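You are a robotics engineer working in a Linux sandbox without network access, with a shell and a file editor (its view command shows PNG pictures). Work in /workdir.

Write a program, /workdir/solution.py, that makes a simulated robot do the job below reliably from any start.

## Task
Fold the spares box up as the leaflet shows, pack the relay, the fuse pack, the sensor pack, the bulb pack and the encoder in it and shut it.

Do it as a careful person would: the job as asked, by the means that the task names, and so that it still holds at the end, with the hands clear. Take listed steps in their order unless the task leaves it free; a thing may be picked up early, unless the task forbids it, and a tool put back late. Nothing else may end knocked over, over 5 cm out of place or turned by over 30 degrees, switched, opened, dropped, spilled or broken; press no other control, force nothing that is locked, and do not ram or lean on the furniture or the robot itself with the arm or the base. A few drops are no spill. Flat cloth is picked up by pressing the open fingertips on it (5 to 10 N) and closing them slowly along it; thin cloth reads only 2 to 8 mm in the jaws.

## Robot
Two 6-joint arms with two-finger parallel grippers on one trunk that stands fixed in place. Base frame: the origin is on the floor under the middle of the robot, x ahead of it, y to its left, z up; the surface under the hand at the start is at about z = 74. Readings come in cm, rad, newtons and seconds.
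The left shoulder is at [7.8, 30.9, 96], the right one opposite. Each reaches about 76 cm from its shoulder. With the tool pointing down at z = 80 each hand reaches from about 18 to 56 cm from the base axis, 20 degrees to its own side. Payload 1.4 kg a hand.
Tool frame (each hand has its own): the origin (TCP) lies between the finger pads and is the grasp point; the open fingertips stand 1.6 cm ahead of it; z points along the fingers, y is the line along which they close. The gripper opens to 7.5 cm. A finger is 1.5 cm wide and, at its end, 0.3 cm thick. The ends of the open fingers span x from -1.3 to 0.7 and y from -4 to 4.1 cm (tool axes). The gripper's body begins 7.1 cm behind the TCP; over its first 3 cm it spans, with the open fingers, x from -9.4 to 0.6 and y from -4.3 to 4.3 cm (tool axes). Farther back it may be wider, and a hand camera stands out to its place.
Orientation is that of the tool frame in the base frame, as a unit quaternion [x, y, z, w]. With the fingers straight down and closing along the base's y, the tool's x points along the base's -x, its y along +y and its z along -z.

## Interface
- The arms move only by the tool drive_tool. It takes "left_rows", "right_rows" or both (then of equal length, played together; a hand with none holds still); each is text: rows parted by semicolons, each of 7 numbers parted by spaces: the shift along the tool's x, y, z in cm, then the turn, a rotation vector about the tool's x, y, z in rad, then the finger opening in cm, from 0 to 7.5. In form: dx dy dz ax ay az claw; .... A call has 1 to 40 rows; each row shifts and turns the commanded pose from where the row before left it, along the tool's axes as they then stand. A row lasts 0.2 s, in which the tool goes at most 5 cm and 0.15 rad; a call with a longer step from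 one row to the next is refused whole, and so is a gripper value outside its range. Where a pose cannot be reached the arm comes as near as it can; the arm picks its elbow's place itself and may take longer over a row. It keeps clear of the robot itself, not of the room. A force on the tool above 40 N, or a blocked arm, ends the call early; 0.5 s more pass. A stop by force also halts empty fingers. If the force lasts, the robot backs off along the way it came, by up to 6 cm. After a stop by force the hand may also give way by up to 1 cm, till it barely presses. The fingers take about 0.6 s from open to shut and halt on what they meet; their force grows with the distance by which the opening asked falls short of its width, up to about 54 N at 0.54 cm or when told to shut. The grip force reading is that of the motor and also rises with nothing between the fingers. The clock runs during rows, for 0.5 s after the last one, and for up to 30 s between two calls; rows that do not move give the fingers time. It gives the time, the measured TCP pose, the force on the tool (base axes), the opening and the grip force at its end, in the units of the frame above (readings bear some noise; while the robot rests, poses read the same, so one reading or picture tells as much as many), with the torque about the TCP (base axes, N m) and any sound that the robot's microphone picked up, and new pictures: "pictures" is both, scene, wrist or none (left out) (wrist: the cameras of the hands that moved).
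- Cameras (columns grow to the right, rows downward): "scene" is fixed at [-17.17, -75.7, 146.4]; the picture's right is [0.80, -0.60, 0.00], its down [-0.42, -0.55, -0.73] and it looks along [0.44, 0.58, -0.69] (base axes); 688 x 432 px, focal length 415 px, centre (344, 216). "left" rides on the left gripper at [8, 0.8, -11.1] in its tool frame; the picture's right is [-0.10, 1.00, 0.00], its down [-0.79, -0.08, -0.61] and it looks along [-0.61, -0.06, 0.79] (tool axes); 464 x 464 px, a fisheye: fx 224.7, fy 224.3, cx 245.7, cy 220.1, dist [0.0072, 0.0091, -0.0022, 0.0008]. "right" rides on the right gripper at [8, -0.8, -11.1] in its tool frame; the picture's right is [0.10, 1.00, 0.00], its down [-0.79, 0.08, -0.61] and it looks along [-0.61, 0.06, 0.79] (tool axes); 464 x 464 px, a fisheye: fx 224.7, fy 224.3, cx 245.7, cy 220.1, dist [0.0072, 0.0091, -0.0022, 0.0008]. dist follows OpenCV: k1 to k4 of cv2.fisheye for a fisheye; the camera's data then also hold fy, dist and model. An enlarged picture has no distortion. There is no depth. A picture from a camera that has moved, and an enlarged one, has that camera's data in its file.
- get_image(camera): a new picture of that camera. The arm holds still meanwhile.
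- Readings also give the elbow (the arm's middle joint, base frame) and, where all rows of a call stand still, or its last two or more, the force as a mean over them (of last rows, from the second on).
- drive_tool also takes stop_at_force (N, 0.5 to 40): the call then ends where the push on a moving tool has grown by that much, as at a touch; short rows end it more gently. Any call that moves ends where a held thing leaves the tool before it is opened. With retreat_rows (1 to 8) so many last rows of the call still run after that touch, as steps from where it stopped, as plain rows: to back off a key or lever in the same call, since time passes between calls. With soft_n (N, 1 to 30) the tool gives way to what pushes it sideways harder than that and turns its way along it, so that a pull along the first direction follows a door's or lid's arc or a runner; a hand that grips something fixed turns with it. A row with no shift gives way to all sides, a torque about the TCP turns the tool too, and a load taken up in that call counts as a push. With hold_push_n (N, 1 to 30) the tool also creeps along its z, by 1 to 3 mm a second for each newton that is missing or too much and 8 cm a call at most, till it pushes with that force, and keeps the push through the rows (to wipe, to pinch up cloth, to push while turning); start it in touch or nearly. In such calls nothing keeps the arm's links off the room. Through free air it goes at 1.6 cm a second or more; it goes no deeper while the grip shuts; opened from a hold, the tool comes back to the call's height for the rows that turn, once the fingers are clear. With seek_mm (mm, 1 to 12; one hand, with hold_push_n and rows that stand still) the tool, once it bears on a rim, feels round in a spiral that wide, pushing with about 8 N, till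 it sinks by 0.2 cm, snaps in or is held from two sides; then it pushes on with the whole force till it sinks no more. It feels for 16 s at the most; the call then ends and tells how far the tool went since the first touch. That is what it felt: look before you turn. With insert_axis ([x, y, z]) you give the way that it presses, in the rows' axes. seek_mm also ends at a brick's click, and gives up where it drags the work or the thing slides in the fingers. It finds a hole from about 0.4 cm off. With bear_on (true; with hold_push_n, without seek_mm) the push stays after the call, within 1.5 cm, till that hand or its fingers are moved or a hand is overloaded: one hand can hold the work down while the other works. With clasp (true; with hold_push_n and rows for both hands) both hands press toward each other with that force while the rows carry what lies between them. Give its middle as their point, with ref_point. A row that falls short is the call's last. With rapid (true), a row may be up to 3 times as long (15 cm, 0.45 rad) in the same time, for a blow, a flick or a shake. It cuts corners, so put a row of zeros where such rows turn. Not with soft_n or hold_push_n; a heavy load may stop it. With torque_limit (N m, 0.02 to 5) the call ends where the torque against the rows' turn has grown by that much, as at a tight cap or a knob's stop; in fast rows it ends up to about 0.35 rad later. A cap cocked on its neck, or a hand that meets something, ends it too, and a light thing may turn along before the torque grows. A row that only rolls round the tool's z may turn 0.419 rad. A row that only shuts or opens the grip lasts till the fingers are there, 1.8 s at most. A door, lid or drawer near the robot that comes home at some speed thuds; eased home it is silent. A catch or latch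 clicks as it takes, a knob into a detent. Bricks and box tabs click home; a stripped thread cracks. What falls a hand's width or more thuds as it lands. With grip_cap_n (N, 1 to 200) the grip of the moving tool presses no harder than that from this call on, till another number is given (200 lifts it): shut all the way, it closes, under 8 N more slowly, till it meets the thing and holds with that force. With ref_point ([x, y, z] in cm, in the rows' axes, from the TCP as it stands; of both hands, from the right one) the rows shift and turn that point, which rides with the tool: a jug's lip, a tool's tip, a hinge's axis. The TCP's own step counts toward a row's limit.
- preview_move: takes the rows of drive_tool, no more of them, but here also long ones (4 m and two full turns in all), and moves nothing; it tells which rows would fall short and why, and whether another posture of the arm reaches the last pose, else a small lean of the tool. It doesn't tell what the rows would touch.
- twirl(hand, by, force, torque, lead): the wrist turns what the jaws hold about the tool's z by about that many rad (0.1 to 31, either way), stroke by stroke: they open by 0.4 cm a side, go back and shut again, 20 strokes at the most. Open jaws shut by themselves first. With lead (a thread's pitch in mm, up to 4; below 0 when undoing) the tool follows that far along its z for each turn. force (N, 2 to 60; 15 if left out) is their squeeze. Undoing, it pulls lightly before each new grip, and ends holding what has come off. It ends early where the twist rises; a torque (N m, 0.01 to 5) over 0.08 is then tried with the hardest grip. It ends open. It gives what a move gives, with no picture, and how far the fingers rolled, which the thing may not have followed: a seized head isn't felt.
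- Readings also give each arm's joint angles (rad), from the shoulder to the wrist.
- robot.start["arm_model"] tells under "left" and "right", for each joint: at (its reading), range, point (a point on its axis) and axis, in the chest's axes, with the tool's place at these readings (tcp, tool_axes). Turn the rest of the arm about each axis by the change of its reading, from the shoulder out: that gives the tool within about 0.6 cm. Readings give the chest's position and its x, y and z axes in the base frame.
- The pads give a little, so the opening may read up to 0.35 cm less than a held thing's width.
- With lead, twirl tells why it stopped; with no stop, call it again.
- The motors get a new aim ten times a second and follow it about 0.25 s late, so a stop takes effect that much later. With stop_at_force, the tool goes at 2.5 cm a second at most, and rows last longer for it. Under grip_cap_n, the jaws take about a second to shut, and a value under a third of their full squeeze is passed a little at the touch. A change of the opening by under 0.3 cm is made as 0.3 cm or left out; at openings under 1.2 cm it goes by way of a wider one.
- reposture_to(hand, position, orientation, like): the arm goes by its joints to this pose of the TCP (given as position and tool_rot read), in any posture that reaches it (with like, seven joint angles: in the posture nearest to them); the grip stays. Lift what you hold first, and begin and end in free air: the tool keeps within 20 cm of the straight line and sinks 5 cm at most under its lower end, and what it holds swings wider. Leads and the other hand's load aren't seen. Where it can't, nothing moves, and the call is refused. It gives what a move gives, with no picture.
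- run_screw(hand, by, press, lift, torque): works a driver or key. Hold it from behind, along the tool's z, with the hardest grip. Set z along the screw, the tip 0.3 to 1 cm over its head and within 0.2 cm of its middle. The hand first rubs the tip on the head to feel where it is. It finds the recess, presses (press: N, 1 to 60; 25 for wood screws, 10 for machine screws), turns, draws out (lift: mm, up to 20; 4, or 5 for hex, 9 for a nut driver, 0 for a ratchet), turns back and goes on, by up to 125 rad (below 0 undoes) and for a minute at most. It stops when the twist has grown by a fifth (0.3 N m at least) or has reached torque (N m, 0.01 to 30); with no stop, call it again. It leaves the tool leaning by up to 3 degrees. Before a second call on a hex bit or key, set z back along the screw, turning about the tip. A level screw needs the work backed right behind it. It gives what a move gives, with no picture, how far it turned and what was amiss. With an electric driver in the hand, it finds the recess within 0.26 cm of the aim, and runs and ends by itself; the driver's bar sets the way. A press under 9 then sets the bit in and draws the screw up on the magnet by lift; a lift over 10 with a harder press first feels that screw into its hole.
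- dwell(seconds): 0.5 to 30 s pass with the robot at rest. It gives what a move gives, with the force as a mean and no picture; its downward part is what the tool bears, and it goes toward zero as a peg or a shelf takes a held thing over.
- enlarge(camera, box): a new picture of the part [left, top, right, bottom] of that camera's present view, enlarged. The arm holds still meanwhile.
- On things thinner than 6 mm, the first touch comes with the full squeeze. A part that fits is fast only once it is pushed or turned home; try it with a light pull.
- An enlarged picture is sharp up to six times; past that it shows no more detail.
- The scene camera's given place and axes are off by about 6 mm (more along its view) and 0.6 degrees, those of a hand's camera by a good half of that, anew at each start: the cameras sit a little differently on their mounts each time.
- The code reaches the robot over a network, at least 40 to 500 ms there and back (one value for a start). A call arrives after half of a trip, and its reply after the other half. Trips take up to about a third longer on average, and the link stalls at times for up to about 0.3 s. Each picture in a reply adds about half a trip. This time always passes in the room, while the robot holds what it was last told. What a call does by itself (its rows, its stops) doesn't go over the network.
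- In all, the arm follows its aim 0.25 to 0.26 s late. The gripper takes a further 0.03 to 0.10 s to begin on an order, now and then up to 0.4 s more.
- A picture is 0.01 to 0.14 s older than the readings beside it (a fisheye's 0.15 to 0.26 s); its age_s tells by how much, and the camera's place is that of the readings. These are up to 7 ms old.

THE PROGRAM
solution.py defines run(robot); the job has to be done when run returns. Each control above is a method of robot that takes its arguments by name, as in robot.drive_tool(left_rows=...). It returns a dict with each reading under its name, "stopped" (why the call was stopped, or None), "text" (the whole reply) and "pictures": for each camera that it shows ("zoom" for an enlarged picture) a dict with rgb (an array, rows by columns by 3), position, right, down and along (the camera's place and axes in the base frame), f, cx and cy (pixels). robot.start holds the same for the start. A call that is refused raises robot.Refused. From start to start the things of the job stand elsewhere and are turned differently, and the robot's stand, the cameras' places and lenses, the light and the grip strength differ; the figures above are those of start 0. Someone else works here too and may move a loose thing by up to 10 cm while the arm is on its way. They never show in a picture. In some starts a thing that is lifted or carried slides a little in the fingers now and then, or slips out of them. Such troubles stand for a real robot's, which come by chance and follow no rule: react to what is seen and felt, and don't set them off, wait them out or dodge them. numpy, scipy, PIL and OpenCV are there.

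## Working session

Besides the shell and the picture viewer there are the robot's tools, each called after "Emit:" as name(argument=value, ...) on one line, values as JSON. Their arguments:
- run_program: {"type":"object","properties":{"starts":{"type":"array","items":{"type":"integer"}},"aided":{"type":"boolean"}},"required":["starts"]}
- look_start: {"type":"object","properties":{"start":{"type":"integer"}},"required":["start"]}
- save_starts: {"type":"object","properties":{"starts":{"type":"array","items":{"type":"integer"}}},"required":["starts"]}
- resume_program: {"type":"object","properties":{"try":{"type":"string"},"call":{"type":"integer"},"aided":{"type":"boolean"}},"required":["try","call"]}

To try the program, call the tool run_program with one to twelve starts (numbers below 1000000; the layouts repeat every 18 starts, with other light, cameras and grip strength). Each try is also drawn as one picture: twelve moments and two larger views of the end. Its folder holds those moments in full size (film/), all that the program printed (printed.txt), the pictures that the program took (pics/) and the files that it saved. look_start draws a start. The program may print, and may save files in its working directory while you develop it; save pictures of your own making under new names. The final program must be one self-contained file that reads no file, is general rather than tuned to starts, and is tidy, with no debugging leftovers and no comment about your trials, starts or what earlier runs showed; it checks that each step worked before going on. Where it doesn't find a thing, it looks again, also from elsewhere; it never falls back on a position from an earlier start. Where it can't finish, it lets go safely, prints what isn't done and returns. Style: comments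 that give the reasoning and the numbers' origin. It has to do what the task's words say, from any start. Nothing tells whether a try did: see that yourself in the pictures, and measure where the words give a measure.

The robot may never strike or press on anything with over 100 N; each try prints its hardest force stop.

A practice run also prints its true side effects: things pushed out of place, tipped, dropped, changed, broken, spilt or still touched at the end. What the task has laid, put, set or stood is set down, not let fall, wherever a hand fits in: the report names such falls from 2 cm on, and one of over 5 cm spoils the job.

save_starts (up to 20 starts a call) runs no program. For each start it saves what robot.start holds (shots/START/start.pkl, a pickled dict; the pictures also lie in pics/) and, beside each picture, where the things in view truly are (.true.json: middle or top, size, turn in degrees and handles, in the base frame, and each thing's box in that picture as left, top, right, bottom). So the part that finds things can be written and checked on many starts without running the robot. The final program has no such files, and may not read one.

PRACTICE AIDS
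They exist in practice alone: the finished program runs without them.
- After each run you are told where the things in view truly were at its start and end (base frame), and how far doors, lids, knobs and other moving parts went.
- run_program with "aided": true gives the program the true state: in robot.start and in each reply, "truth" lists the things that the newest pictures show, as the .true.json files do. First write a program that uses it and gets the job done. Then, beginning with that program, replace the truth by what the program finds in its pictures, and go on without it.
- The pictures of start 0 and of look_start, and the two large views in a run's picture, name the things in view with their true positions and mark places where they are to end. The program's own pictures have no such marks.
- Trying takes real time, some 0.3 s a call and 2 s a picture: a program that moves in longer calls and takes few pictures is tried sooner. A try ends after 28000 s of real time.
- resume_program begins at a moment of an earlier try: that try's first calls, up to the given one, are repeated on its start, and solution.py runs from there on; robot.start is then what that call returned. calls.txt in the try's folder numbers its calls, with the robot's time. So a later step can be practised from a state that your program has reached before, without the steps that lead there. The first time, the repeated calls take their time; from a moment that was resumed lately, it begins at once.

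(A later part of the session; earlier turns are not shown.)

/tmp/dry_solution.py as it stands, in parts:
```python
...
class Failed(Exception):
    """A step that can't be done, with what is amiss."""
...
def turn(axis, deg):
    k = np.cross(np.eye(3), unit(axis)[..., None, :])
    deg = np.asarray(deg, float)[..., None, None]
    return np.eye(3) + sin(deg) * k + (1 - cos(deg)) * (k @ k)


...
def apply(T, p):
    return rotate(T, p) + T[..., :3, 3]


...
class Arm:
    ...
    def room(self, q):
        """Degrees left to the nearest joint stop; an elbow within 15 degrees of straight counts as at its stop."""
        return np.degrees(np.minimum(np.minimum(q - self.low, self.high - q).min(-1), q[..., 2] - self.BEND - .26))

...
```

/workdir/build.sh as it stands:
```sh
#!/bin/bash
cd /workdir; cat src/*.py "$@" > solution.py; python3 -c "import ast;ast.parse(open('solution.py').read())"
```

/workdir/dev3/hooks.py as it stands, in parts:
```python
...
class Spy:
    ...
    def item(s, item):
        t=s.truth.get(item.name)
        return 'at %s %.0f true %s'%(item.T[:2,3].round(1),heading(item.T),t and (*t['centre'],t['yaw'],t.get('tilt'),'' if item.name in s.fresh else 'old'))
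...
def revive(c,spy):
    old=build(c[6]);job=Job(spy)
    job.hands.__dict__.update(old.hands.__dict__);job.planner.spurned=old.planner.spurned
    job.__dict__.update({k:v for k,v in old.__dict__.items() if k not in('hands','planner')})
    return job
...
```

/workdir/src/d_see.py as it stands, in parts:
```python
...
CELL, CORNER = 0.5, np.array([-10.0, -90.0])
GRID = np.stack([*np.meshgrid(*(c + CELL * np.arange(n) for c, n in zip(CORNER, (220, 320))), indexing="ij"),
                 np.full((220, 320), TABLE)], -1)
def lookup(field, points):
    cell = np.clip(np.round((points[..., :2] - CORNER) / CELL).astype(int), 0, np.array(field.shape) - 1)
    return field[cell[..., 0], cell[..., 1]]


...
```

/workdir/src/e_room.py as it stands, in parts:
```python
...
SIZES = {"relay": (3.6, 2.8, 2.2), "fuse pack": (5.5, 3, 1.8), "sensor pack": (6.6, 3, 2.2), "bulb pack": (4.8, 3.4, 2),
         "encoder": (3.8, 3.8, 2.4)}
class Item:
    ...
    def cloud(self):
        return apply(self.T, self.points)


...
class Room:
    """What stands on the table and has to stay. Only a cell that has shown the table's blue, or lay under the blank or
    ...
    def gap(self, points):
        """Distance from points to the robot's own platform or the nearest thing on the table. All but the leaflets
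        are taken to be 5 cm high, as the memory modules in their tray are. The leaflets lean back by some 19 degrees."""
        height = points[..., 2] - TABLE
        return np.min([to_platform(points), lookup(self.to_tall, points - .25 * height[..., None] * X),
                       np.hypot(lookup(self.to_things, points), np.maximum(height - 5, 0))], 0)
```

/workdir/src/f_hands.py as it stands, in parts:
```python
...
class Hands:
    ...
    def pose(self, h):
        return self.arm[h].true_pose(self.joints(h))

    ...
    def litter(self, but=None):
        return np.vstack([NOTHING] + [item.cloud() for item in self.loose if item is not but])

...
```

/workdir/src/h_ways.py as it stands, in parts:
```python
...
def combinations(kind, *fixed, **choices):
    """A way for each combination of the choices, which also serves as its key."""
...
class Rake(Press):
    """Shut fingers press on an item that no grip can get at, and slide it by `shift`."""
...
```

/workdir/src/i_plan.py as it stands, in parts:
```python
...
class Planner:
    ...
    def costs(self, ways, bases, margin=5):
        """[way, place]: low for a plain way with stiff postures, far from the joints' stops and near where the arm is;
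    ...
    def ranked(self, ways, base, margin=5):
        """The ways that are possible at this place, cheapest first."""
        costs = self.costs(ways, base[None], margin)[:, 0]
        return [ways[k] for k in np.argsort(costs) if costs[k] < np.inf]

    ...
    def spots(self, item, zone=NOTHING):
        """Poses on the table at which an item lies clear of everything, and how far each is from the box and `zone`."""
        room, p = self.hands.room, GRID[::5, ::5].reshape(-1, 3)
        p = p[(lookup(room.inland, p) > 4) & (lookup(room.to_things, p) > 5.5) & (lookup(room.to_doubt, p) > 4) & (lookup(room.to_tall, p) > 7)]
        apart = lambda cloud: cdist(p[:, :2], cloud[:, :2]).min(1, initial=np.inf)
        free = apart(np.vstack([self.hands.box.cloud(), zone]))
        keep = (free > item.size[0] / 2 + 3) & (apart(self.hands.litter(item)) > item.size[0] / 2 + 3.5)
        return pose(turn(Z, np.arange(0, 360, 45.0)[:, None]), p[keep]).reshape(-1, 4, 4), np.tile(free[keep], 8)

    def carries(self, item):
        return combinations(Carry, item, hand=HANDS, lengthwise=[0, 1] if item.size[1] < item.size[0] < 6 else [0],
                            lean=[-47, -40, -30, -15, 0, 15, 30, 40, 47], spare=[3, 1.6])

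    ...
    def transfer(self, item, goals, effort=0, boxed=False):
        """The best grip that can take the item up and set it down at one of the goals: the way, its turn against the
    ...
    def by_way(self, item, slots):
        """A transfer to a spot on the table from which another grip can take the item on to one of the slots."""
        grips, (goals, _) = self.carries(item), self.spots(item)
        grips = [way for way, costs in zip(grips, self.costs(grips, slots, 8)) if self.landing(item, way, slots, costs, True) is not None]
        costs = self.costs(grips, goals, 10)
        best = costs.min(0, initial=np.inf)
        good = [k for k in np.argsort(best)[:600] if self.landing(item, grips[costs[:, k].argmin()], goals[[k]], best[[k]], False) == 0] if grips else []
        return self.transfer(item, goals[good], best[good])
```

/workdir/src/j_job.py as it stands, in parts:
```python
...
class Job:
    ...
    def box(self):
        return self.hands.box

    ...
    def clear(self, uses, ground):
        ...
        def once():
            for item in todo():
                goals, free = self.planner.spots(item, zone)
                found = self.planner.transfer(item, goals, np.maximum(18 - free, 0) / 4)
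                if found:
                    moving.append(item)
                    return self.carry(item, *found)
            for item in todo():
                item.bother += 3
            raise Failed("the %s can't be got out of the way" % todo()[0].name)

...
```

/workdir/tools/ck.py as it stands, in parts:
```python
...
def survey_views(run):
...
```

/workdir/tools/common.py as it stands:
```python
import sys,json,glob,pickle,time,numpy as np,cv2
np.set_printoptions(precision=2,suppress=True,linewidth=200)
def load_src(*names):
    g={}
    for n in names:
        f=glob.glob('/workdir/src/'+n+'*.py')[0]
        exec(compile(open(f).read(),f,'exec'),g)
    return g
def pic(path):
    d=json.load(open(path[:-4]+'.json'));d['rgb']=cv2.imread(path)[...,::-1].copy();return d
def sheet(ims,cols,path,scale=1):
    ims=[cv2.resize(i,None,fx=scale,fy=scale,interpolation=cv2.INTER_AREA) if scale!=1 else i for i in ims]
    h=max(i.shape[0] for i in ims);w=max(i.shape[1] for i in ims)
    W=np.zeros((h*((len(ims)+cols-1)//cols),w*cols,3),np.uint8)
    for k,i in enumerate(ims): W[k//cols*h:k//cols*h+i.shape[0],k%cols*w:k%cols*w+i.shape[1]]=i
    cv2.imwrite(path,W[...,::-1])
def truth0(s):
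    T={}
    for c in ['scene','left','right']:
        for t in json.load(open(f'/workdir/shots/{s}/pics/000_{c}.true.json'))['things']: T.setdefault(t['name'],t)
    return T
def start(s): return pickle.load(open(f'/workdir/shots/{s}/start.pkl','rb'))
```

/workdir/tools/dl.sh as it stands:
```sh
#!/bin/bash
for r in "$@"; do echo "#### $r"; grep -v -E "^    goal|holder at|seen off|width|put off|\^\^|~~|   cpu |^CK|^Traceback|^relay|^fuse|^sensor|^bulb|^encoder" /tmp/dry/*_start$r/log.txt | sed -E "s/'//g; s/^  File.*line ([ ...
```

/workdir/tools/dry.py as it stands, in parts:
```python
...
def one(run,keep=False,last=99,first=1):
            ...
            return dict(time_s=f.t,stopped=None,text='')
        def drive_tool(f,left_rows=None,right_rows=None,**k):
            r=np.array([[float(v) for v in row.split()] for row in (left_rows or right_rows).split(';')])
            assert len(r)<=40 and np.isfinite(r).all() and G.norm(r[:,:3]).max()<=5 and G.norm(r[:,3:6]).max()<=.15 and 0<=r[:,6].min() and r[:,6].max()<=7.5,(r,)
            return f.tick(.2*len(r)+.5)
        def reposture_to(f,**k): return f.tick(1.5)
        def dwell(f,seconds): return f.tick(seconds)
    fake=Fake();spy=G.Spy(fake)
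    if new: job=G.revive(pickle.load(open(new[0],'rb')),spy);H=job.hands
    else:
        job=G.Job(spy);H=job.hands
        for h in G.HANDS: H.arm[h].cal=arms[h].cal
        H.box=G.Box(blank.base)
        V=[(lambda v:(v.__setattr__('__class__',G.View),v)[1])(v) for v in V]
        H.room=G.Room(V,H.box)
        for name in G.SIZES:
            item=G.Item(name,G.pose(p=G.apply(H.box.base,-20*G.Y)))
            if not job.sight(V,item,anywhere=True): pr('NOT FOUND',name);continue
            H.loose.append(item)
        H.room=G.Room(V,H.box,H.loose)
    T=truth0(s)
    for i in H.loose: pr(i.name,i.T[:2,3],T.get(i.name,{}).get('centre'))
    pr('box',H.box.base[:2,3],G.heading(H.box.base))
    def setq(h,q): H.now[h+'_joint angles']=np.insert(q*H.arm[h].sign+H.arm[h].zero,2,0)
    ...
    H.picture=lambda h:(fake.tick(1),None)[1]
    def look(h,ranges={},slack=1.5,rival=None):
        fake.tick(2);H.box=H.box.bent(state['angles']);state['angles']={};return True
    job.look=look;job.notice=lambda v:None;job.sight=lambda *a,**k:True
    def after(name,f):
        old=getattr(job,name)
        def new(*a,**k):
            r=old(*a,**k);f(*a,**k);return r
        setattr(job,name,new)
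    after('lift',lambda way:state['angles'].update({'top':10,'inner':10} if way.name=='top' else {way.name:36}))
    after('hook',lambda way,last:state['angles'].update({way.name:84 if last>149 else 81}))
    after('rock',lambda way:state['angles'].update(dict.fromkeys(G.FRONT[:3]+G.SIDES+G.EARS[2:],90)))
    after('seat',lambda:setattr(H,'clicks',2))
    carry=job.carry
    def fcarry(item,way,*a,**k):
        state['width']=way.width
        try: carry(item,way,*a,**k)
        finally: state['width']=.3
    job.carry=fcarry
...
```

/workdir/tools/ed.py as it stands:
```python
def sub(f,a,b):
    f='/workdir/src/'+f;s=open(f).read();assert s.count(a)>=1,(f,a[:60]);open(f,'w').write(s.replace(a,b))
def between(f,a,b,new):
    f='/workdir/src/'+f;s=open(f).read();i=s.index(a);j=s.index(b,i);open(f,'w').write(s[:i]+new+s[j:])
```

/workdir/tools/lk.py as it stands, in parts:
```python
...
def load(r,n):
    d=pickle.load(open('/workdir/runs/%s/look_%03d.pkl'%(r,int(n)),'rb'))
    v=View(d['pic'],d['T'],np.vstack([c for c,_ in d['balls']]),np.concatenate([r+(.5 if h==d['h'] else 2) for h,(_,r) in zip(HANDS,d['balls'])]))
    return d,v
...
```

```bash
cd /workdir/tools && export OMP_NUM_THREADS=1 OPENBLAS_NUM_THREADS=1; python3 - <<'E'
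from ed import *
between('j_job.py','        ways = (way for k in np.argsort(-worth)','        if way is None:\n            raise Failed("the %s is out of reach"','''        ways = [way for k in np.argsort(-worth) if room[:, k].min() > 1
                for way in self.planner.ranked(combinations(Rake, hands.arm, item, shifts[k], **Rake.CHOICES), item.T, 2)[:40]]
        # The balls that wrap the hand are a little generous, so a tight way is better than none.
        way = next((way for least in (.6, 0, -.6) for way in ways if self.planner.gap(way, item.T, hands.litter(item), self.box) > least), None)
''')
E
sed -i 's/def look(h,ranges={},slack=1.5,rival=None):/def look(h,ranges={},slack=1.5,rival=None,sure=True):/' dry.py
python3 - <<'E'
s=open('dry.py').read()
s=s.replace("""    if new: job=G.revive(pickle.load(open(new[0],'rb')),spy);H=job.hands
""","""    if new:
        job=G.revive(pickle.load(open(new[0],'rb')),spy);H=job.hands
        if not hasattr(H.room,'to_doubt'):
            import ck
            V=ck.survey_views(run)[1];os.chdir(f'/tmp/dry/{run}')
            for v in V: v.__class__=G.View
            H.room=G.Room(V,H.box,H.loose)
""")
open('dry.py','w').write(s)
E
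time python3 dry.py $(cd ../runs; ls -d 047_start*) 2>&1 | cut -c1-200
```

```text
047_start0 TypeError('one.<locals>.<lambda>() takes 1 positional argument but 2 were given') t=24 maxcpu 1 draws 0 carries 0 rakes 0 fails 0 room 0
047_start10 TypeError('one.<locals>.<lambda>() takes 1 positional argument but 2 were given') t=24 maxcpu 2 draws 0 carries 0 rakes 0 fails 0 room 0
047_start12 TypeError('one.<locals>.<lambda>() takes 1 positional argument but 2 were given') t=24 maxcpu 1 draws 0 carries 0 rakes 0 fails 0 room 0
047_start13 TypeError('one.<locals>.<lambda>() takes 1 positional argument but 2 were given') t=22 maxcpu 1 draws 0 carries 0 rakes 0 fails 0 room 0
047_start14 TypeError('one.<locals>.<lambda>() takes 1 positional argument but 2 were given') t=24 maxcpu 1 draws 0 carries 0 rakes 0 fails 0 room 0
047_start15 TypeError('one.<locals>.<lambda>() takes 1 positional argument but 2 were given') t=23 maxcpu 1 draws 0 carries 0 rakes 0 fails 0 room 0
047_start16 TypeError('one.<locals>.<lambda>() takes 1 positional argument but 2 were given') t=22 maxcpu 1 draws 0 carries 0 rakes 0 fails 0 room 0
047_start17 TypeError('one.<locals>.<lambda>() takes 1 positional argument but 2 were given') t=23 maxcpu 1 draws 0 carries 0 rakes 0 fails 0 room 0
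047_start2 TypeError('one.<locals>.<lambda>() takes 1 positional argument but 2 were given') t=18 maxcpu 1 draws 0 carries 0 rakes 0 fails 0 room 0
047_start5 TypeError('one.<locals>.<lambda>() takes 1 positional argument but 2 were given') t=21 maxcpu 1 draws 0 carries 0 rakes 0 fails 0 room 0
047_start7 TypeError('one.<locals>.<lambda>() takes 1 positional argument but 2 were given') t=22 maxcpu 1 draws 0 carries 0 rakes 0 fails 0 room 0
047_start9 TypeError('one.<locals>.<lambda>() takes 1 positional argument but 2 were given') t=24 maxcpu 1 draws 0 carries 0 rakes 0 fails 0 room 0
real	0m8.288s
user	0m14.980s
sys	0m0.455s
```

```bash
cd /workdir/tools && export OMP_NUM_THREADS=1 OPENBLAS_NUM_THREADS=1; sed -i "s/after('lift',lambda way:/after('lift',lambda way,force:/; s/after('hook',lambda way,last:/after('hook',lambda way,force,last:/" dry.py
time python3 dry.py $(cd ../runs; ls -d 047_start*) 2>&1 | cut -c1-200
```

```text
047_start0 Failed("the fuse pack can't be got out of the way") t=601 maxcpu 9 draws 2 carries 1 rakes 0 fails 34 room 0
047_start10 ok t=1295 maxcpu 18 draws 7 carries 9 rakes 0 fails 2 room 0
047_start12 ok t=1187 maxcpu 5 draws 6 carries 8 rakes 0 fails 2 room 0
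047_start13 ok t=1243 maxcpu 9 draws 8 carries 7 rakes 1 fails 2 room 0
047_start14 ok t=1231 maxcpu 8 draws 5 carries 9 rakes 0 fails 2 room 0
047_start15 ok t=1355 maxcpu 25 draws 8 carries 9 rakes 1 fails 2 room 0
047_start16 ok t=1189 maxcpu 5 draws 6 carries 8 rakes 0 fails 2 room 0
047_start17 ok t=1145 maxcpu 9 draws 3 carries 7 rakes 0 fails 2 room 0
047_start2 ok t=1226 maxcpu 3 draws 6 carries 8 rakes 1 fails 2 room 0
047_start5 ok t=1263 maxcpu 9 draws 5 carries 8 rakes 1 fails 2 room 0
047_start7 ok t=1189 maxcpu 8 draws 6 carries 7 rakes 1 fails 2 room 0
047_start9 ok t=1196 maxcpu 7 draws 6 carries 6 rakes 1 fails 2 room 0
real	4m39.632s
user	8m48.438s
sys	0m14.307s
```

```bash
cd /workdir/tools && ./dl.sh 0 | head -60; grep FAILED /tmp/dry/047_start10/log.txt
```

```text
#### 0
 1 /tmp/dry/045_start0/log.txt:box [ 31.2 -21.3] 153.13147817910797
 1 /tmp/dry/045_start0/log.txt:===== folding the sides up
 1 /tmp/dry/045_start0/log.txt:(Fold, left side, -2.5, 49, right, -1, 0) None cost 1.8
 1 /tmp/dry/045_start0/log.txt:(Fold, left side, -2.5, 42, right, -1, 0) None cost 1.5
 1 /tmp/dry/045_start0/log.txt:(Fold, right side, -5, 35, right, 1, 15) None cost 3.6
 1 /tmp/dry/045_start0/log.txt:(Fold, right side, -5, 35, right, 1, 15) None cost 3.1
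 1 /tmp/dry/045_start0/log.txt:===== easing the front strips edge up
 1 /tmp/dry/045_start0/log.txt:(Fold, top, 2, 49, right, 1, 15) None cost 2.4
 1 /tmp/dry/045_start0/log.txt:===== turning the ears in
 1 /tmp/dry/045_start0/log.txt:(Poke, left back ear, right, 0, 0.33, 1) (Press, (4, -4, 0.15), left, 15, -16, -45) cost 4.6
 1 /tmp/dry/045_start0/log.txt:  plan: here None there 5.0 (Poke, left front ear, left, -30, 0, 1)
 1 /tmp/dry/045_start0/log.txt:draw (Hold, left side, right, -3, -1, 0, 0.0, 2.2) [ 33.5 -20. ] -145
 1 /tmp/dry/045_start0/log.txt:(Poke, left front ear, left, -30, 0, 1) (Press, (0, 4, 0.15), right, 0, 0, 0) cost 3.2
 1 /tmp/dry/045_start0/log.txt:(Poke, right back ear, right, 30, 0.66, 1) (Press, (0, -4, 0.15), left, 15, 0, -45) cost 4.9
 1 /tmp/dry/045_start0/log.txt:  plan: here None there 6.1 (Poke, right front ear, left, -90, 0.33, 0.35)
 1 /tmp/dry/045_start0/log.txt:carry bulb pack (Carry, left, 0, 0, 3) [43.05  3.56] -> [50. 10.]
 1 /tmp/dry/045_start0/log.txt:draw (Hold, left side, right, 3, 1, 0, 0.0, 2.2) [ 38. -20.] -180
 1 /tmp/dry/045_start0/log.txt:(Poke, right front ear, left, -90, 0.33, 0.35) (Press, (0, 4, 0.15), right, 0, 16, 0) cost 4.8
 1 /tmp/dry/045_start0/log.txt:===== raising the front wall and locking it over the ears
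 1 /tmp/dry/045_start0/log.txt:  plan: here None there 3.4 (Roll, 2, -50, left, 1, -30)
 1 /tmp/dry/045_start0/log.txt:carry fuse pack (Carry, left, 0, -15, 3) [32.24  5.57] -> [42.5  5. ]
 1 /tmp/dry/045_start0/log.txt:carry encoder (Carry, left, 0, 15, 3) [25.42  3.69] -> [57.5 25. ]
 1 /tmp/dry/045_start0/log.txt:(Roll, 2, -50, left, 1, -30) (Hold, left side, right, 3, 1, 0, 18.0, 2.2) cost 3.3
 1 /tmp/dry/045_start0/log.txt:(Roll, 2, -50, left, 1, -30) (Hold, left side, right, 3, 1, 0, 18.0, 2.2) cost 3.4
 1 /tmp/dry/045_start0/log.txt:(Seat, right, 4, 1, 0) None cost 1.1
 1 /tmp/dry/045_start0/log.txt:===== folding the lids wings and flap up
 1 /tmp/dry/045_start0/log.txt:(Fold, flap, 5, 49, right, -1, 0) None cost 1.4
 1 /tmp/dry/045_start0/log.txt:(Fold, flap, 5, 42, right, -1, 0) None cost 1.1
 1 /tmp/dry/045_start0/log.txt:(Fold, right wing, 0.0, 28, right, -1, 0) None cost 2.9
 1 /tmp/dry/045_start0/log.txt:(Fold, right wing, -1.5, 28, right, -1, 0) None cost 2.2
 1 /tmp/dry/045_start0/log.txt:  plan: here None there 3.5 (Fold, left wing, -1.5, 49, right, -1, -15)
 1 /tmp/dry/045_start0/log.txt:draw (Hold, right side, right, -3, 1, 0, 0.0, 2.2) [ 39.5 -12.5] 152
 1 /tmp/dry/045_start0/log.txt:(Fold, left wing, -1.5, 49, right, -1, -15) None cost 2.0
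 1 /tmp/dry/045_start0/log.txt:(Fold, left wing, -1.5, 42, right, -1, -15) None cost 1.8
 1 /tmp/dry/045_start0/log.txt:===== raising the lid
 1 /tmp/dry/045_start0/log.txt:(Raise, left wing, -2, right, -1, 30) (Hold, right side, left, -4, -1, 0, 16.0, 2.9) cost 3.6
 1 /tmp/dry/045_start0/log.txt:===== packing the items
 1 /tmp/dry/045_start0/log.txt:  plan: here None there 4.9 (Shut, -2.5, -42, right, -1, 0)
 1 /tmp/dry/045_start0/log.txt:draw (Hold, right side, right, 0, 1, 0, 0.0, 2.2) [ 33.5 -10. ] 166
 1 /tmp/dry/045_start0/log.txt:(Shut, -2.5, -42, right, -1, 0) (Press, (2.5, -7.82, 4.85), left, 15, -32, -45) cost 4.3
 1 /tmp/dry/045_start0/log.txt:carry sensor pack (Carry, right, 0, 47, 3) [60.65  6.71] -> [38.94 -8.86]
 1 /tmp/dry/045_start0/log.txt:carry fuse pack (Carry, left, 0, 0, 3) [42.49  5.01] -> [29.37 -5.91]
 1 /tmp/dry/045_start0/log.txt:carry bulb pack (Carry, left, 0, 0, 3) [49.98 10.01] -> [34.31 -6.78]
 1 /tmp/dry/045_start0/log.txt:carry encoder (Carry, left, 0, 15, 3) [57.48 25.  ] -> [ 27.45 -13.63]
 1 /tmp/dry/045_start0/log.txt:carry relay (Carry, left, 1, -30, 3) [21.18 13.08] -> [25.   7.5]
 1 /tmp/dry/045_start0/log.txt:carry relay (Carry, right, 0, 0, 3) [24.99  7.51] -> [ 32.28 -14.93]
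 1 /tmp/dry/045_start0/log.txt:===== shutting the lid
 1 /tmp/dry/045_start0/log.txt:(Shut, -2.5, -42, right, -1, 0) (Press, (2.5, -7.82, 4.85), left, 15, -32, -45) cost 4.2
 1 /tmp/dry/047_start0/log.txt:box [ 31.26 -21.14] 153.29360523526623
 1 /tmp/dry/047_start0/log.txt:===== folding the sides up
 1 /tmp/dry/047_start0/log.txt:(Fold, left side, -2.5, 49, right, -1, 0) None cost 1.9
 1 /tmp/dry/047_start0/log.txt:(Fold, left side, -2.5, 42, right, -1, 0) None cost 1.5
 1 /tmp/dry/047_start0/log.txt:(Fold, right side, -5, 35, right, 1, 15) None cost 3.7
 1 /tmp/dry/047_start0/log.txt:(Fold, right side, -5, 35, right, 1, 15) None cost 3.1
 1 /tmp/dry/047_start0/log.txt:===== turning the ears in
 1 /tmp/dry/047_start0/log.txt:(Poke, left back ear, right, 0, 0.33, 1) (Press, (4, -4, 0.15), left, 15, -16, -45) cost 4.5
 1 /tmp/dry/047_start0/log.txt:  plan: here None there 5.1 (Poke, left front ear, left, -30, 0, 1)
 1 /tmp/dry/047_start0/log.txt:draw (Hold, left side, right, -3, -1, 0, 0.0, 2.2) [ 33.5 -20. ] -145
 1 /tmp/dry/047_start0/log.txt:      CPU 9
   FAILED the top does not stay up
   FAILED the top does not stay up
```

View /tmp/dry/047_start0/rooms.png

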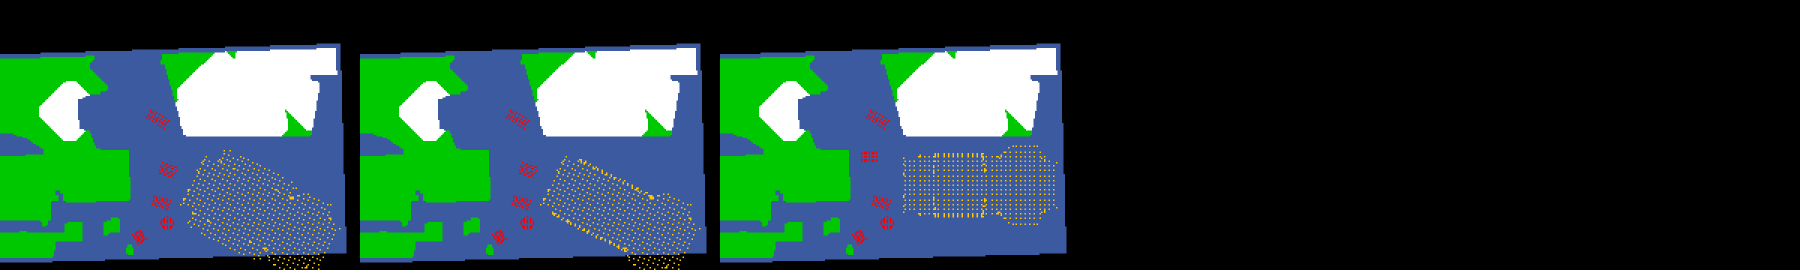

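```bash
cd /workdir/tools && sed -i 's#/tmp/dry/\*_start$r/log.txt#/tmp/dry/04[78]_start$r/log.txt#; s/grep -v -E/grep -h -v -E/' dl.sh; ./dl.sh 0 | sed -n 12,40p; sed -n 92,128p ../src/e_room.py; for s in 0 2 5 7 9 10 12 13 14 15 16 17; do grep -A12 "easing" ../runs/047_start$s/log.txt | grep -o "top=[^ ]* inner=[^ ]*" | tr '\n' ' '; echo; done
```

```text
 1       CPU 9
 1 (Poke, left front ear, left, -30, 0, 1) (Press, (0, 4, 0.15), right, 0, 0, 0) cost 3.2
 1 (Poke, right back ear, right, 30, 0.66, 1) (Press, (0, -4, 0.15), left, 15, 0, -45) cost 4.8
 1   plan: here None there 6.3 (Poke, right front ear, left, -90, 0.33, 0.35)
 1 carry bulb pack (Carry, left, 0, 0, 3) [43.02  3.79] -> [47.5 10. ]
 1 draw (Hold, left side, right, 3, 1, 0, 0.0, 2.2) [ 38. -20.] -180
 1 (Poke, right front ear, left, -90, 0.33, 0.35) (Press, (0, 4, 0.15), right, 0, 16, 0) cost 4.8
 1 ===== raising the front wall and locking it over the ears
 1 (Fold, top, 1, 49, right, 1, -15) None cost 2.9
 1 (Fold, top, 1, 49, right, 1, -15) None cost 2.4
 1    FAILED the top does not stay up
 1 (Fold, top, 0, 49, right, 1, -15) None cost 2.7
 1    FAILED the top does not stay up
 1 (Fold, top, -1, 49, right, 1, -15) None cost 2.8
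 1   plan: here None there 4.3 (Roll, 2, -50, left, 1, -15)
 4    FAILED the fuse pack cant be got out of the way
 1   plan: here None there 4.7 (Roll, 0, -50, left, 1, -15)
 4    FAILED the fuse pack cant be got out of the way
 1   plan: here None there 4.7 (Roll, 0, -50, left, 1, -15)
 4    FAILED the fuse pack cant be got out of the way
 1   plan: here None there 4.7 (Roll, 0, -50, left, 1, -15)
 4    FAILED the fuse pack cant be got out of the way
 1   plan: here None there 4.7 (Roll, 0, -50, left, 1, -15)
 4    FAILED the fuse pack cant be got out of the way
 1   plan: here None there 4.7 (Roll, 0, -50, left, 1, -15)
 4    FAILED the fuse pack cant be got out of the way
 1   plan: here None there 4.7 (Roll, 0, -50, left, 1, -15)
 4    FAILED the fuse pack cant be got out of the way
 1   plan: here None there 4.7 (Roll, 0, -50, left, 1, -15)
class Room:
    """What stands on the table and has to stay. Only a cell that has shown the table's blue, or lay under the blank or
    an item, counts as free."""

    def __init__(self, views, blank, items=()):
        blue, white, seen = (np.zeros(GRID.shape[:2]) for _ in range(3))
        for v in views:
            px = v.pixel(GRID)
            # Far off, a pixel covers more than a cell, and small errors of the camera's angle count for much.
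            valid = (sample(np.float32(~v.blind), px) > .9) & (norm(GRID - v.T[:3, 3]) < (65 if v.lens else 200))
            # The table's warmth is -0.15, or down to -0.09 in glare. Dark metal mirrors it, and gets to -0.10.
            warm, light = sample(v.warm, px), sample(v.light, px)
            blue += valid * (warm < np.interp(light, [30, 70, 85, 105], [-.08, -.105, -.11, -.08])) * (warm > -.24) * (abs(sample(v.green, px)) < .04) * (1 if v.lens else .6)
            white += valid * (abs(warm) < .05) * (light > 140)
            seen += valid
        under = np.max([_inside(k, apply(inv(blank.base), GRID)) for k in range(len(NAMES))], 0) > -.7
        bare = ndimage.binary_opening(blue > np.clip(.3 * seen, np.minimum(1.5, .5 * seen), None), np.ones((3, 3)))
        patch, _ = ndimage.label(bare | under)
        bare &= patch == lookup(patch, blank.base[:3, 3])
        top = filled(bare.shape, [cv2.boxPoints(cv2.minAreaRect(np.argwhere(bare)[:, ::-1]))])
        self.inland = CELL * (ndimage.distance_transform_edt(top) - ndimage.distance_transform_edt(1 - top))
        for item in items:                 # seen aslant, an item hides some 2 cm of table behind it
            under |= cKDTree(item.cloud()).query(GRID, distance_upper_bound=3)[0] < 2.2
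        self.things = ndimage.binary_opening((self.inland > 1.5) & ~bare & ~under, np.ones((3, 3)))
        # The leaflets are the only tall things: white from most sides, and far wider than any label.
        tall = ndimage.binary_opening(self.things & (white > .4 * seen), np.ones((7, 7)))
        tall = ndimage.binary_dilation(tall, iterations=16, mask=self.things)
        # Items are set down only where several pictures agree that nothing lies.
        doubt = self.things | ndimage.binary_opening((blue < 2.5) & ~under, np.ones((3, 3)))
        self.to_things, self.to_tall, self.to_doubt = (CELL * ndimage.distance_transform_edt(~mask) for mask in (self.things, tall, doubt))

    def gap(self, points):
        """Distance from points to the robot's own platform or the nearest thing on the table. All but the leaflets
        are taken to be 5 cm high, as the memory modules in their tray are. The leaflets lean back by some 19 degrees."""
        height = points[..., 2] - TABLE
        return np.min([to_platform(points), lookup(self.to_tall, points - .25 * height[..., None] * X),
                       np.hypot(lookup(self.to_things, points), np.maximum(height - 5, 0))], 0)
top=17/22 inner=11/2 top=17/22 inner=11/2 top=17/22 inner=11/2 
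top=11/18 inner=10/2 top=11/18 inner=10/2 top=11/18 inner=10/2 
top=13/22 inner=11/1 top=13/22 inner=11/1 
top=9/17 inner=10/2 

top=16/22 inner=7/-1 top=15/22 inner=7/-1 top=15/22 inner=7/-1 
top=-0/22 inner=-0/2 top=-0/22? inner=-0/2? top=-0/22? inner=-0/2? top=-0/22? inner=-0/2? top=-0/22? inner=-0/2? top=-0/22? inner=-0/2? top=-0/22? inner=-0/2? 
top=14/22 inner=12/2 top=14/22 inner=13/2 top=14/22 inner=13/2 
top=15/19 inner=9/2 top=15/19 inner=9/2 top=15/19 inner=9/2 
top=16/8 inner=8/13 top=14/8 inner=7/13 top=14/8 inner=7/13 
top=8/14 inner=9/2 top=14/27 inner=20/5 
top=12/18 inner=9/2 top=12/18 inner=9/2 top=13/18 inner=9/2 
```

```bash
cd /workdir/tools && export OMP_NUM_THREADS=1 OPENBLAS_NUM_THREADS=1; cat > t2.py <<'E'
from ck import *
ims=[]
for s in (0,2,5,7,9,10,12,13,14,15,16,17):
    run='047_start%d'%s
    job,V=survey_views(run);H=job.hands;r=H.room=Room(V,H.box,H.loose)
    im=np.zeros(GRID.shape,np.uint8);im[r.inland>0]=(60,90,160);im[(r.to_doubt==0)&(r.inland>0)]=(150,150,0);im[r.things]=(0,200,0);im[r.to_tall==0]=(255,255,255)
    ok=(r.inland>4)&(r.to_things>5.5)&(r.to_tall>7);im[ok]=(120,120,255);im[ok&(r.to_doubt>4)]=(200,200,255)
    for P,col in ((H.box.cloud(),(255,160,0)),(H.litter(),(255,0,0))):
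        c=np.clip(np.round((P[:,:2]-CORNER)/CELL).astype(int),0,[219,319]);im[c[:,0],c[:,1]]=col
    im=np.ascontiguousarray(im)
    for n,t in truth0(s).items():
        if 'centre' in t and not n.startswith('spares') and n not in SIZES and 'size' in t:
            P=apply(pose(turn(Z,t['yaw']),[*t['centre'][:2],0]),np.array([[1,1,0],[1,-1,0],[-1,-1,0],[-1,1,0]])*np.r_[t['size'][:2],0]/2)
            cv2.polylines(im,[np.round((P[:,:2]-CORNER)/CELL).astype(np.int32)[:,::-1].copy()],True,(255,0,255))
    ims.append(im[::-1,::-1][:190,10:270])
sheet(ims,4,'/workdir/pics/a.png',1.8)
E
python3 t2.py
```

```text
(no output)
```

View /workdir/pics/a.png

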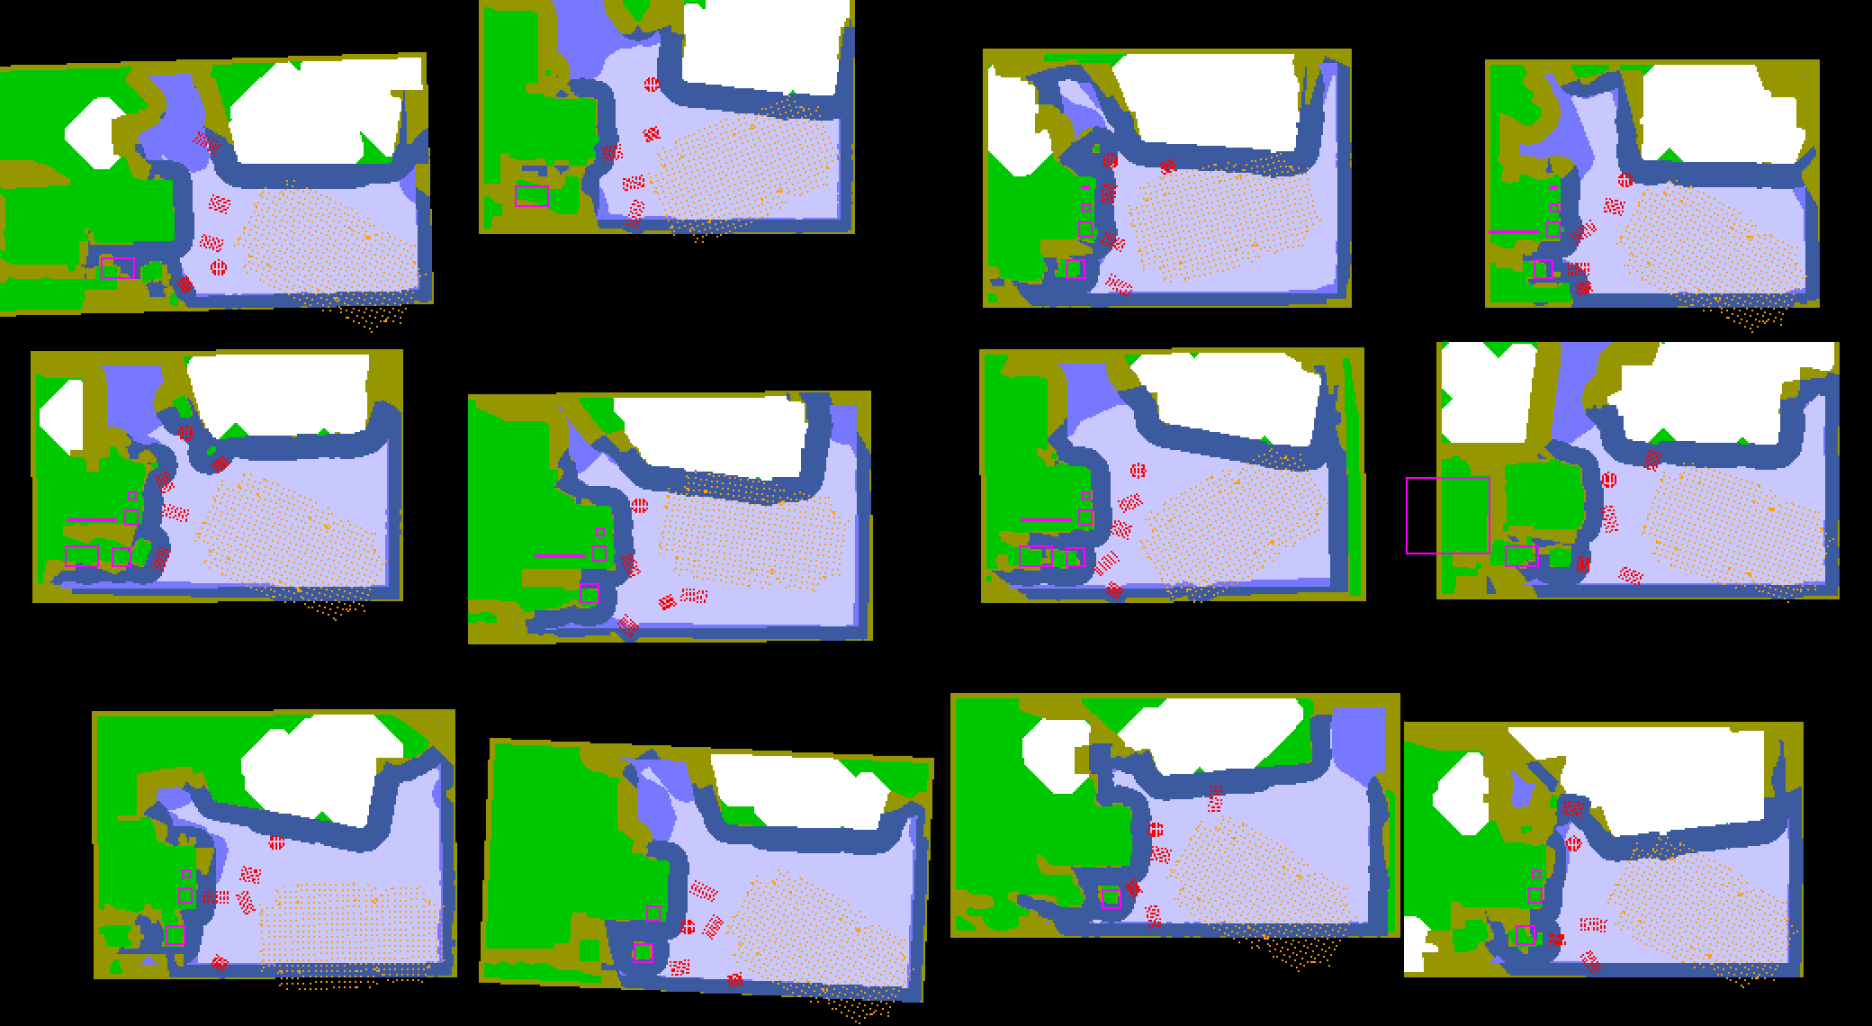

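```bash
cd /workdir/tools && export OMP_NUM_THREADS=1 OPENBLAS_NUM_THREADS=1; python3 - <<'E'
from ed import *
sub('i_plan.py','''        """Poses on the table at which an item lies clear of everything, and how far each is from the box and `zone`."""''','''        """Poses on the table at which an item lies clear of everything, and a cost for each: it is better off far from
        the box and the `zone`, and where several pictures have shown bare table."""''')
sub('i_plan.py',' & (lookup(room.to_doubt, p) > 4) & ',' & ')
sub('i_plan.py','''        return pose(turn(Z, np.arange(0, 360, 45.0)[:, None]), p[keep]).reshape(-1, 4, 4), np.tile(free[keep], 8)''','''        effort = np.maximum(18 - free, 0) / 4 + 2 * (lookup(room.to_doubt, p) < 4)
        return pose(turn(Z, np.arange(0, 360, 45.0)[:, None]), p[keep]).reshape(-1, 4, 4), np.tile(effort[keep], 8)''')
sub('j_job.py','''                goals, free = self.planner.spots(item, zone)
                found = self.planner.transfer(item, goals, np.maximum(18 - free, 0) / 4)
''','''                found = self.planner.transfer(item, *self.planner.spots(item, zone))
''')
sub('e_room.py','        # Items are set down only where several pictures agree that nothing lies.\n','')
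sub('i_plan.py','''        grips, (goals, _) = self.carries(item), self.spots(item)''','''        grips, (goals, effort) = self.carries(item), self.spots(item)''')
sub('i_plan.py','''        costs = self.costs(grips, goals, 10)
        best''','''        costs = self.costs(grips, goals, 10) + effort / 3
        best''')
E
sed -i "s/{'top':10,'inner':10}/{'top':12,'inner':12}/" dry.py; time python3 dry.py 047_start0 047_start15 2>&1 | cut -c1-200; ./dl.sh 0 15 | grep -v Fold
```

```text
047_start0 ok t=1055 maxcpu 8 draws 4 carries 7 rakes 0 fails 0 room 0
047_start15 ok t=1201 maxcpu 9 draws 7 carries 9 rakes 1 fails 0 room 0
#### 0
 1 box [ 31.26 -21.14] 153.29360523526623
 1 ===== folding the sides up
 1 ===== turning the ears in
 1 (Poke, left back ear, right, 0, 0.33, 1) (Press, (4, -4, 0.15), left, 15, -16, -45) cost 4.5
 1   plan: here None there 5.1 (Poke, left front ear, left, -30, 0, 1)
 1 draw (Hold, left side, right, -3, -1, 0, 0.0, 2.2) [ 33.5 -20. ] -145
 1 (Poke, left front ear, left, -30, 0, 1) (Press, (0, 4, 0.15), right, 0, 0, 0) cost 3.2
 1 (Poke, right back ear, right, 30, 0.66, 1) (Press, (0, -4, 0.15), left, 15, 0, -45) cost 4.8
 1   plan: here None there 6.3 (Poke, right front ear, left, -90, 0.33, 0.35)
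 1 carry bulb pack (Carry, left, 0, 0, 3) [43.02  3.79] -> [47.5 10. ]
 1 draw (Hold, left side, right, 3, 1, 0, 0.0, 2.2) [ 38. -20.] -180
 1 (Poke, right front ear, left, -90, 0.33, 0.35) (Press, (0, 4, 0.15), right, 0, 16, 0) cost 4.8
 1 ===== raising the front wall and locking it over the ears
 1 (Roll, 2, -50, left, 1, -30) (Hold, left side, right, 3, 1, 0, 18.0, 2.2) cost 3.0
 1 (Roll, 2, -50, left, 1, -30) (Hold, left side, right, 3, 1, 0, 18.0, 2.2) cost 3.4
 1 (Hold, front, 2, 18.0, right, 1, 0) None cost 0.7
 1 (Seat, right, 4, 1, 0) None cost 1.0
 1 ===== folding the lids wings and flap up
 1 draw (Hold, right side, right, -3, 1, 0, 0.0, 2.2) [ 39.5 -12.5] 152
 1 ===== raising the lid
 1 (Raise, left wing, -2, right, -1, 30) (Hold, right side, left, -4, -1, 0, 16.0, 2.9) cost 3.8
 1 ===== packing the items
 1   plan: here None there 4.8 (Shut, -2.5, -42, right, -1, 0)
 1 draw (Hold, right side, right, 3, 1, 0, 0.0, 2.2) [ 35. -10.] 166
 1 (Shut, -2.5, -42, right, -1, 0) (Press, (2.5, -7.82, 4.85), left, 15, -32, -45) cost 4.5
 1 carry sensor pack (Carry, right, 0, 47, 1.6) [60.05  7.25] -> [40.44 -8.87]
 1 carry fuse pack (Carry, right, 0, 0, 3) [32.2   5.98] -> [ 29.15 -12.81]
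 1 carry bulb pack (Carry, left, 0, 0, 3) [47.49 10.01] -> [30.96 -5.58]
 1 carry encoder (Carry, left, 0, 0, 3) [25.38  3.97] -> [35.93 -6.3 ]
 1 carry relay (Carry, left, 0, -30, 1.6) [20.7  13.28] -> [27.5 12.5]
 1 carry relay (Carry, right, 0, 0, 3) [27.5 12.5] -> [ 33.78 -14.94]
 1 ===== shutting the lid
 1 (Shut, -2.5, -42, right, -1, 0) (Press, (2.5, -7.82, 4.85), left, 15, -32, -45) cost 4.4
#### 15
 1 box [ 29.51 -27.28] 151.33821309545175
 1 ===== folding the sides up
 1 carry fuse pack (Carry, right, 0, 0, 3) [32.18 -3.45] -> [ 52.5 -52.5]
 1 draw (Hold, left side, right, 3, -1, 0, 0.0, 2.2) [ 35. -25.] 145
 1 ===== turning the ears in
 1 (Poke, left back ear, right, 0, 0.33, 1) (Press, (4, -4, 0.15), left, 30, -16, 0) cost 5.4
 1 (Poke, left front ear, right, 0, 1, 0.35) (Press, (4, -4, 0.15), left, 42, 0, 45) cost 7.2
 1   plan: here None there 6.0 (Poke, right front ear, left, 90, 0.33, 1)
 1 carry sensor pack (Carry, right, 0, 0, 3) [42.11 -0.73] -> [ 52.5 -40. ]
 1 carry encoder (Carry, right, 0, 0, 3) [32.15  3.73] -> [ 45.  -57.5]
 1 draw (Hold, right side, right, -3, 1, 0, 0.0, 2.2) [ 38. -15.] 145
 1 (Poke, right front ear, left, 90, 0.33, 1) (Press, (-4, 4, 0.15), right, 0, 0, 45) cost 3.7
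 1   plan: here None there 6.3 (Poke, right back ear, right, -30, 0, 1)
 1 draw (Hold, right side, right, 3, 1, 0, 0.0, 2.2) [ 44.  -12.5] 145
 1 (Poke, right back ear, right, -30, 0, 1) (Press, (4, -4, 0.15), left, 15, -16, 0) cost 4.9
 1 ===== raising the front wall and locking it over the ears
 1 draw (Hold, right side, right, -3, 1, 0, 0.0, 2.2) [ 33.5 -12.5] 145
 1   plan: here None there 5.1 (Roll, 0, -50, left, 1, -30)
 1 draw (Hold, left side, right, 3, -1, 0, 0.0, 2.2) [ 33.5 -22.5] 145
 2 (Roll, 0, -50, left, 1, -30) (Hold, left side, right, 3, -1, 36, 18.0, 2.2) cost 4.1
 1 (Hold, front, 2, 18.0, right, 1, 0) None cost 0.8
 1 (Seat, right, 4, 1, 0) None cost 1.0
 1 ===== folding the lids wings and flap up
 1 draw (Hold, left side, right, 0, -1, 0, 0.0, 2.2) [ 36.5 -20. ] 159
 1       CPU 9
 1 draw (Hold, right side, right, 0, 1, 0, 0.0, 2.2) [ 42.5 -17.5] 166
 1 ===== raising the lid
 1 (Raise, flap, 0, right, -1, 15) (Hold, right side, left, -4, -1, 36, 16.0, 2.9) cost 4.0
 1 ===== packing the items
 1 (Shut, -2.5, -42, right, -1, 15) (Press, (2.5, -7.82, 4.85), left, 30, -16, -45) cost 4.7
 1 carry sensor pack (Carry, right, 0, 0, 3) [ 52.48 -39.99] -> [ 36.76 -19.79]
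 1 carry fuse pack (Carry, right, 0, 0, 3) [ 52.49 -52.49] -> [ 41.48 -21.53]
 1 carry encoder (Carry, right, 0, 0, 3) [ 44.99 -57.49] -> [ 38.55 -12.61]
 1 rake relay (Rake, left, 20, -48, 0) [17.52 -9.46]
 1     at [17.5 -9.5] -74 true None
 1     at [26.5 -8.5] -74 true None
 1 carry relay (Carry, right, 0, 0, 3) [26.47 -8.52] -> [ 46.1  -23.66]
 1 carry bulb pack (Carry, left, 1, -30, 3) [20.93  5.87] -> [32.5  2.5]
 1 carry bulb pack (Carry, right, 0, 0, 3) [32.5  2.5] -> [ 43.28 -14.3 ]
 1 ===== shutting the lid
 1 (Shut, -2.5, -42, right, -1, 15) (Press, (2.5, -7.82, 4.85), left, 30, -16, -45) cost 4.7
real	0m51.014s
user	1m23.169s
sys	0m2.591s
```

```bash
cd /workdir && ./build.sh dev3/hooks.py
```

```text
(no output)
```

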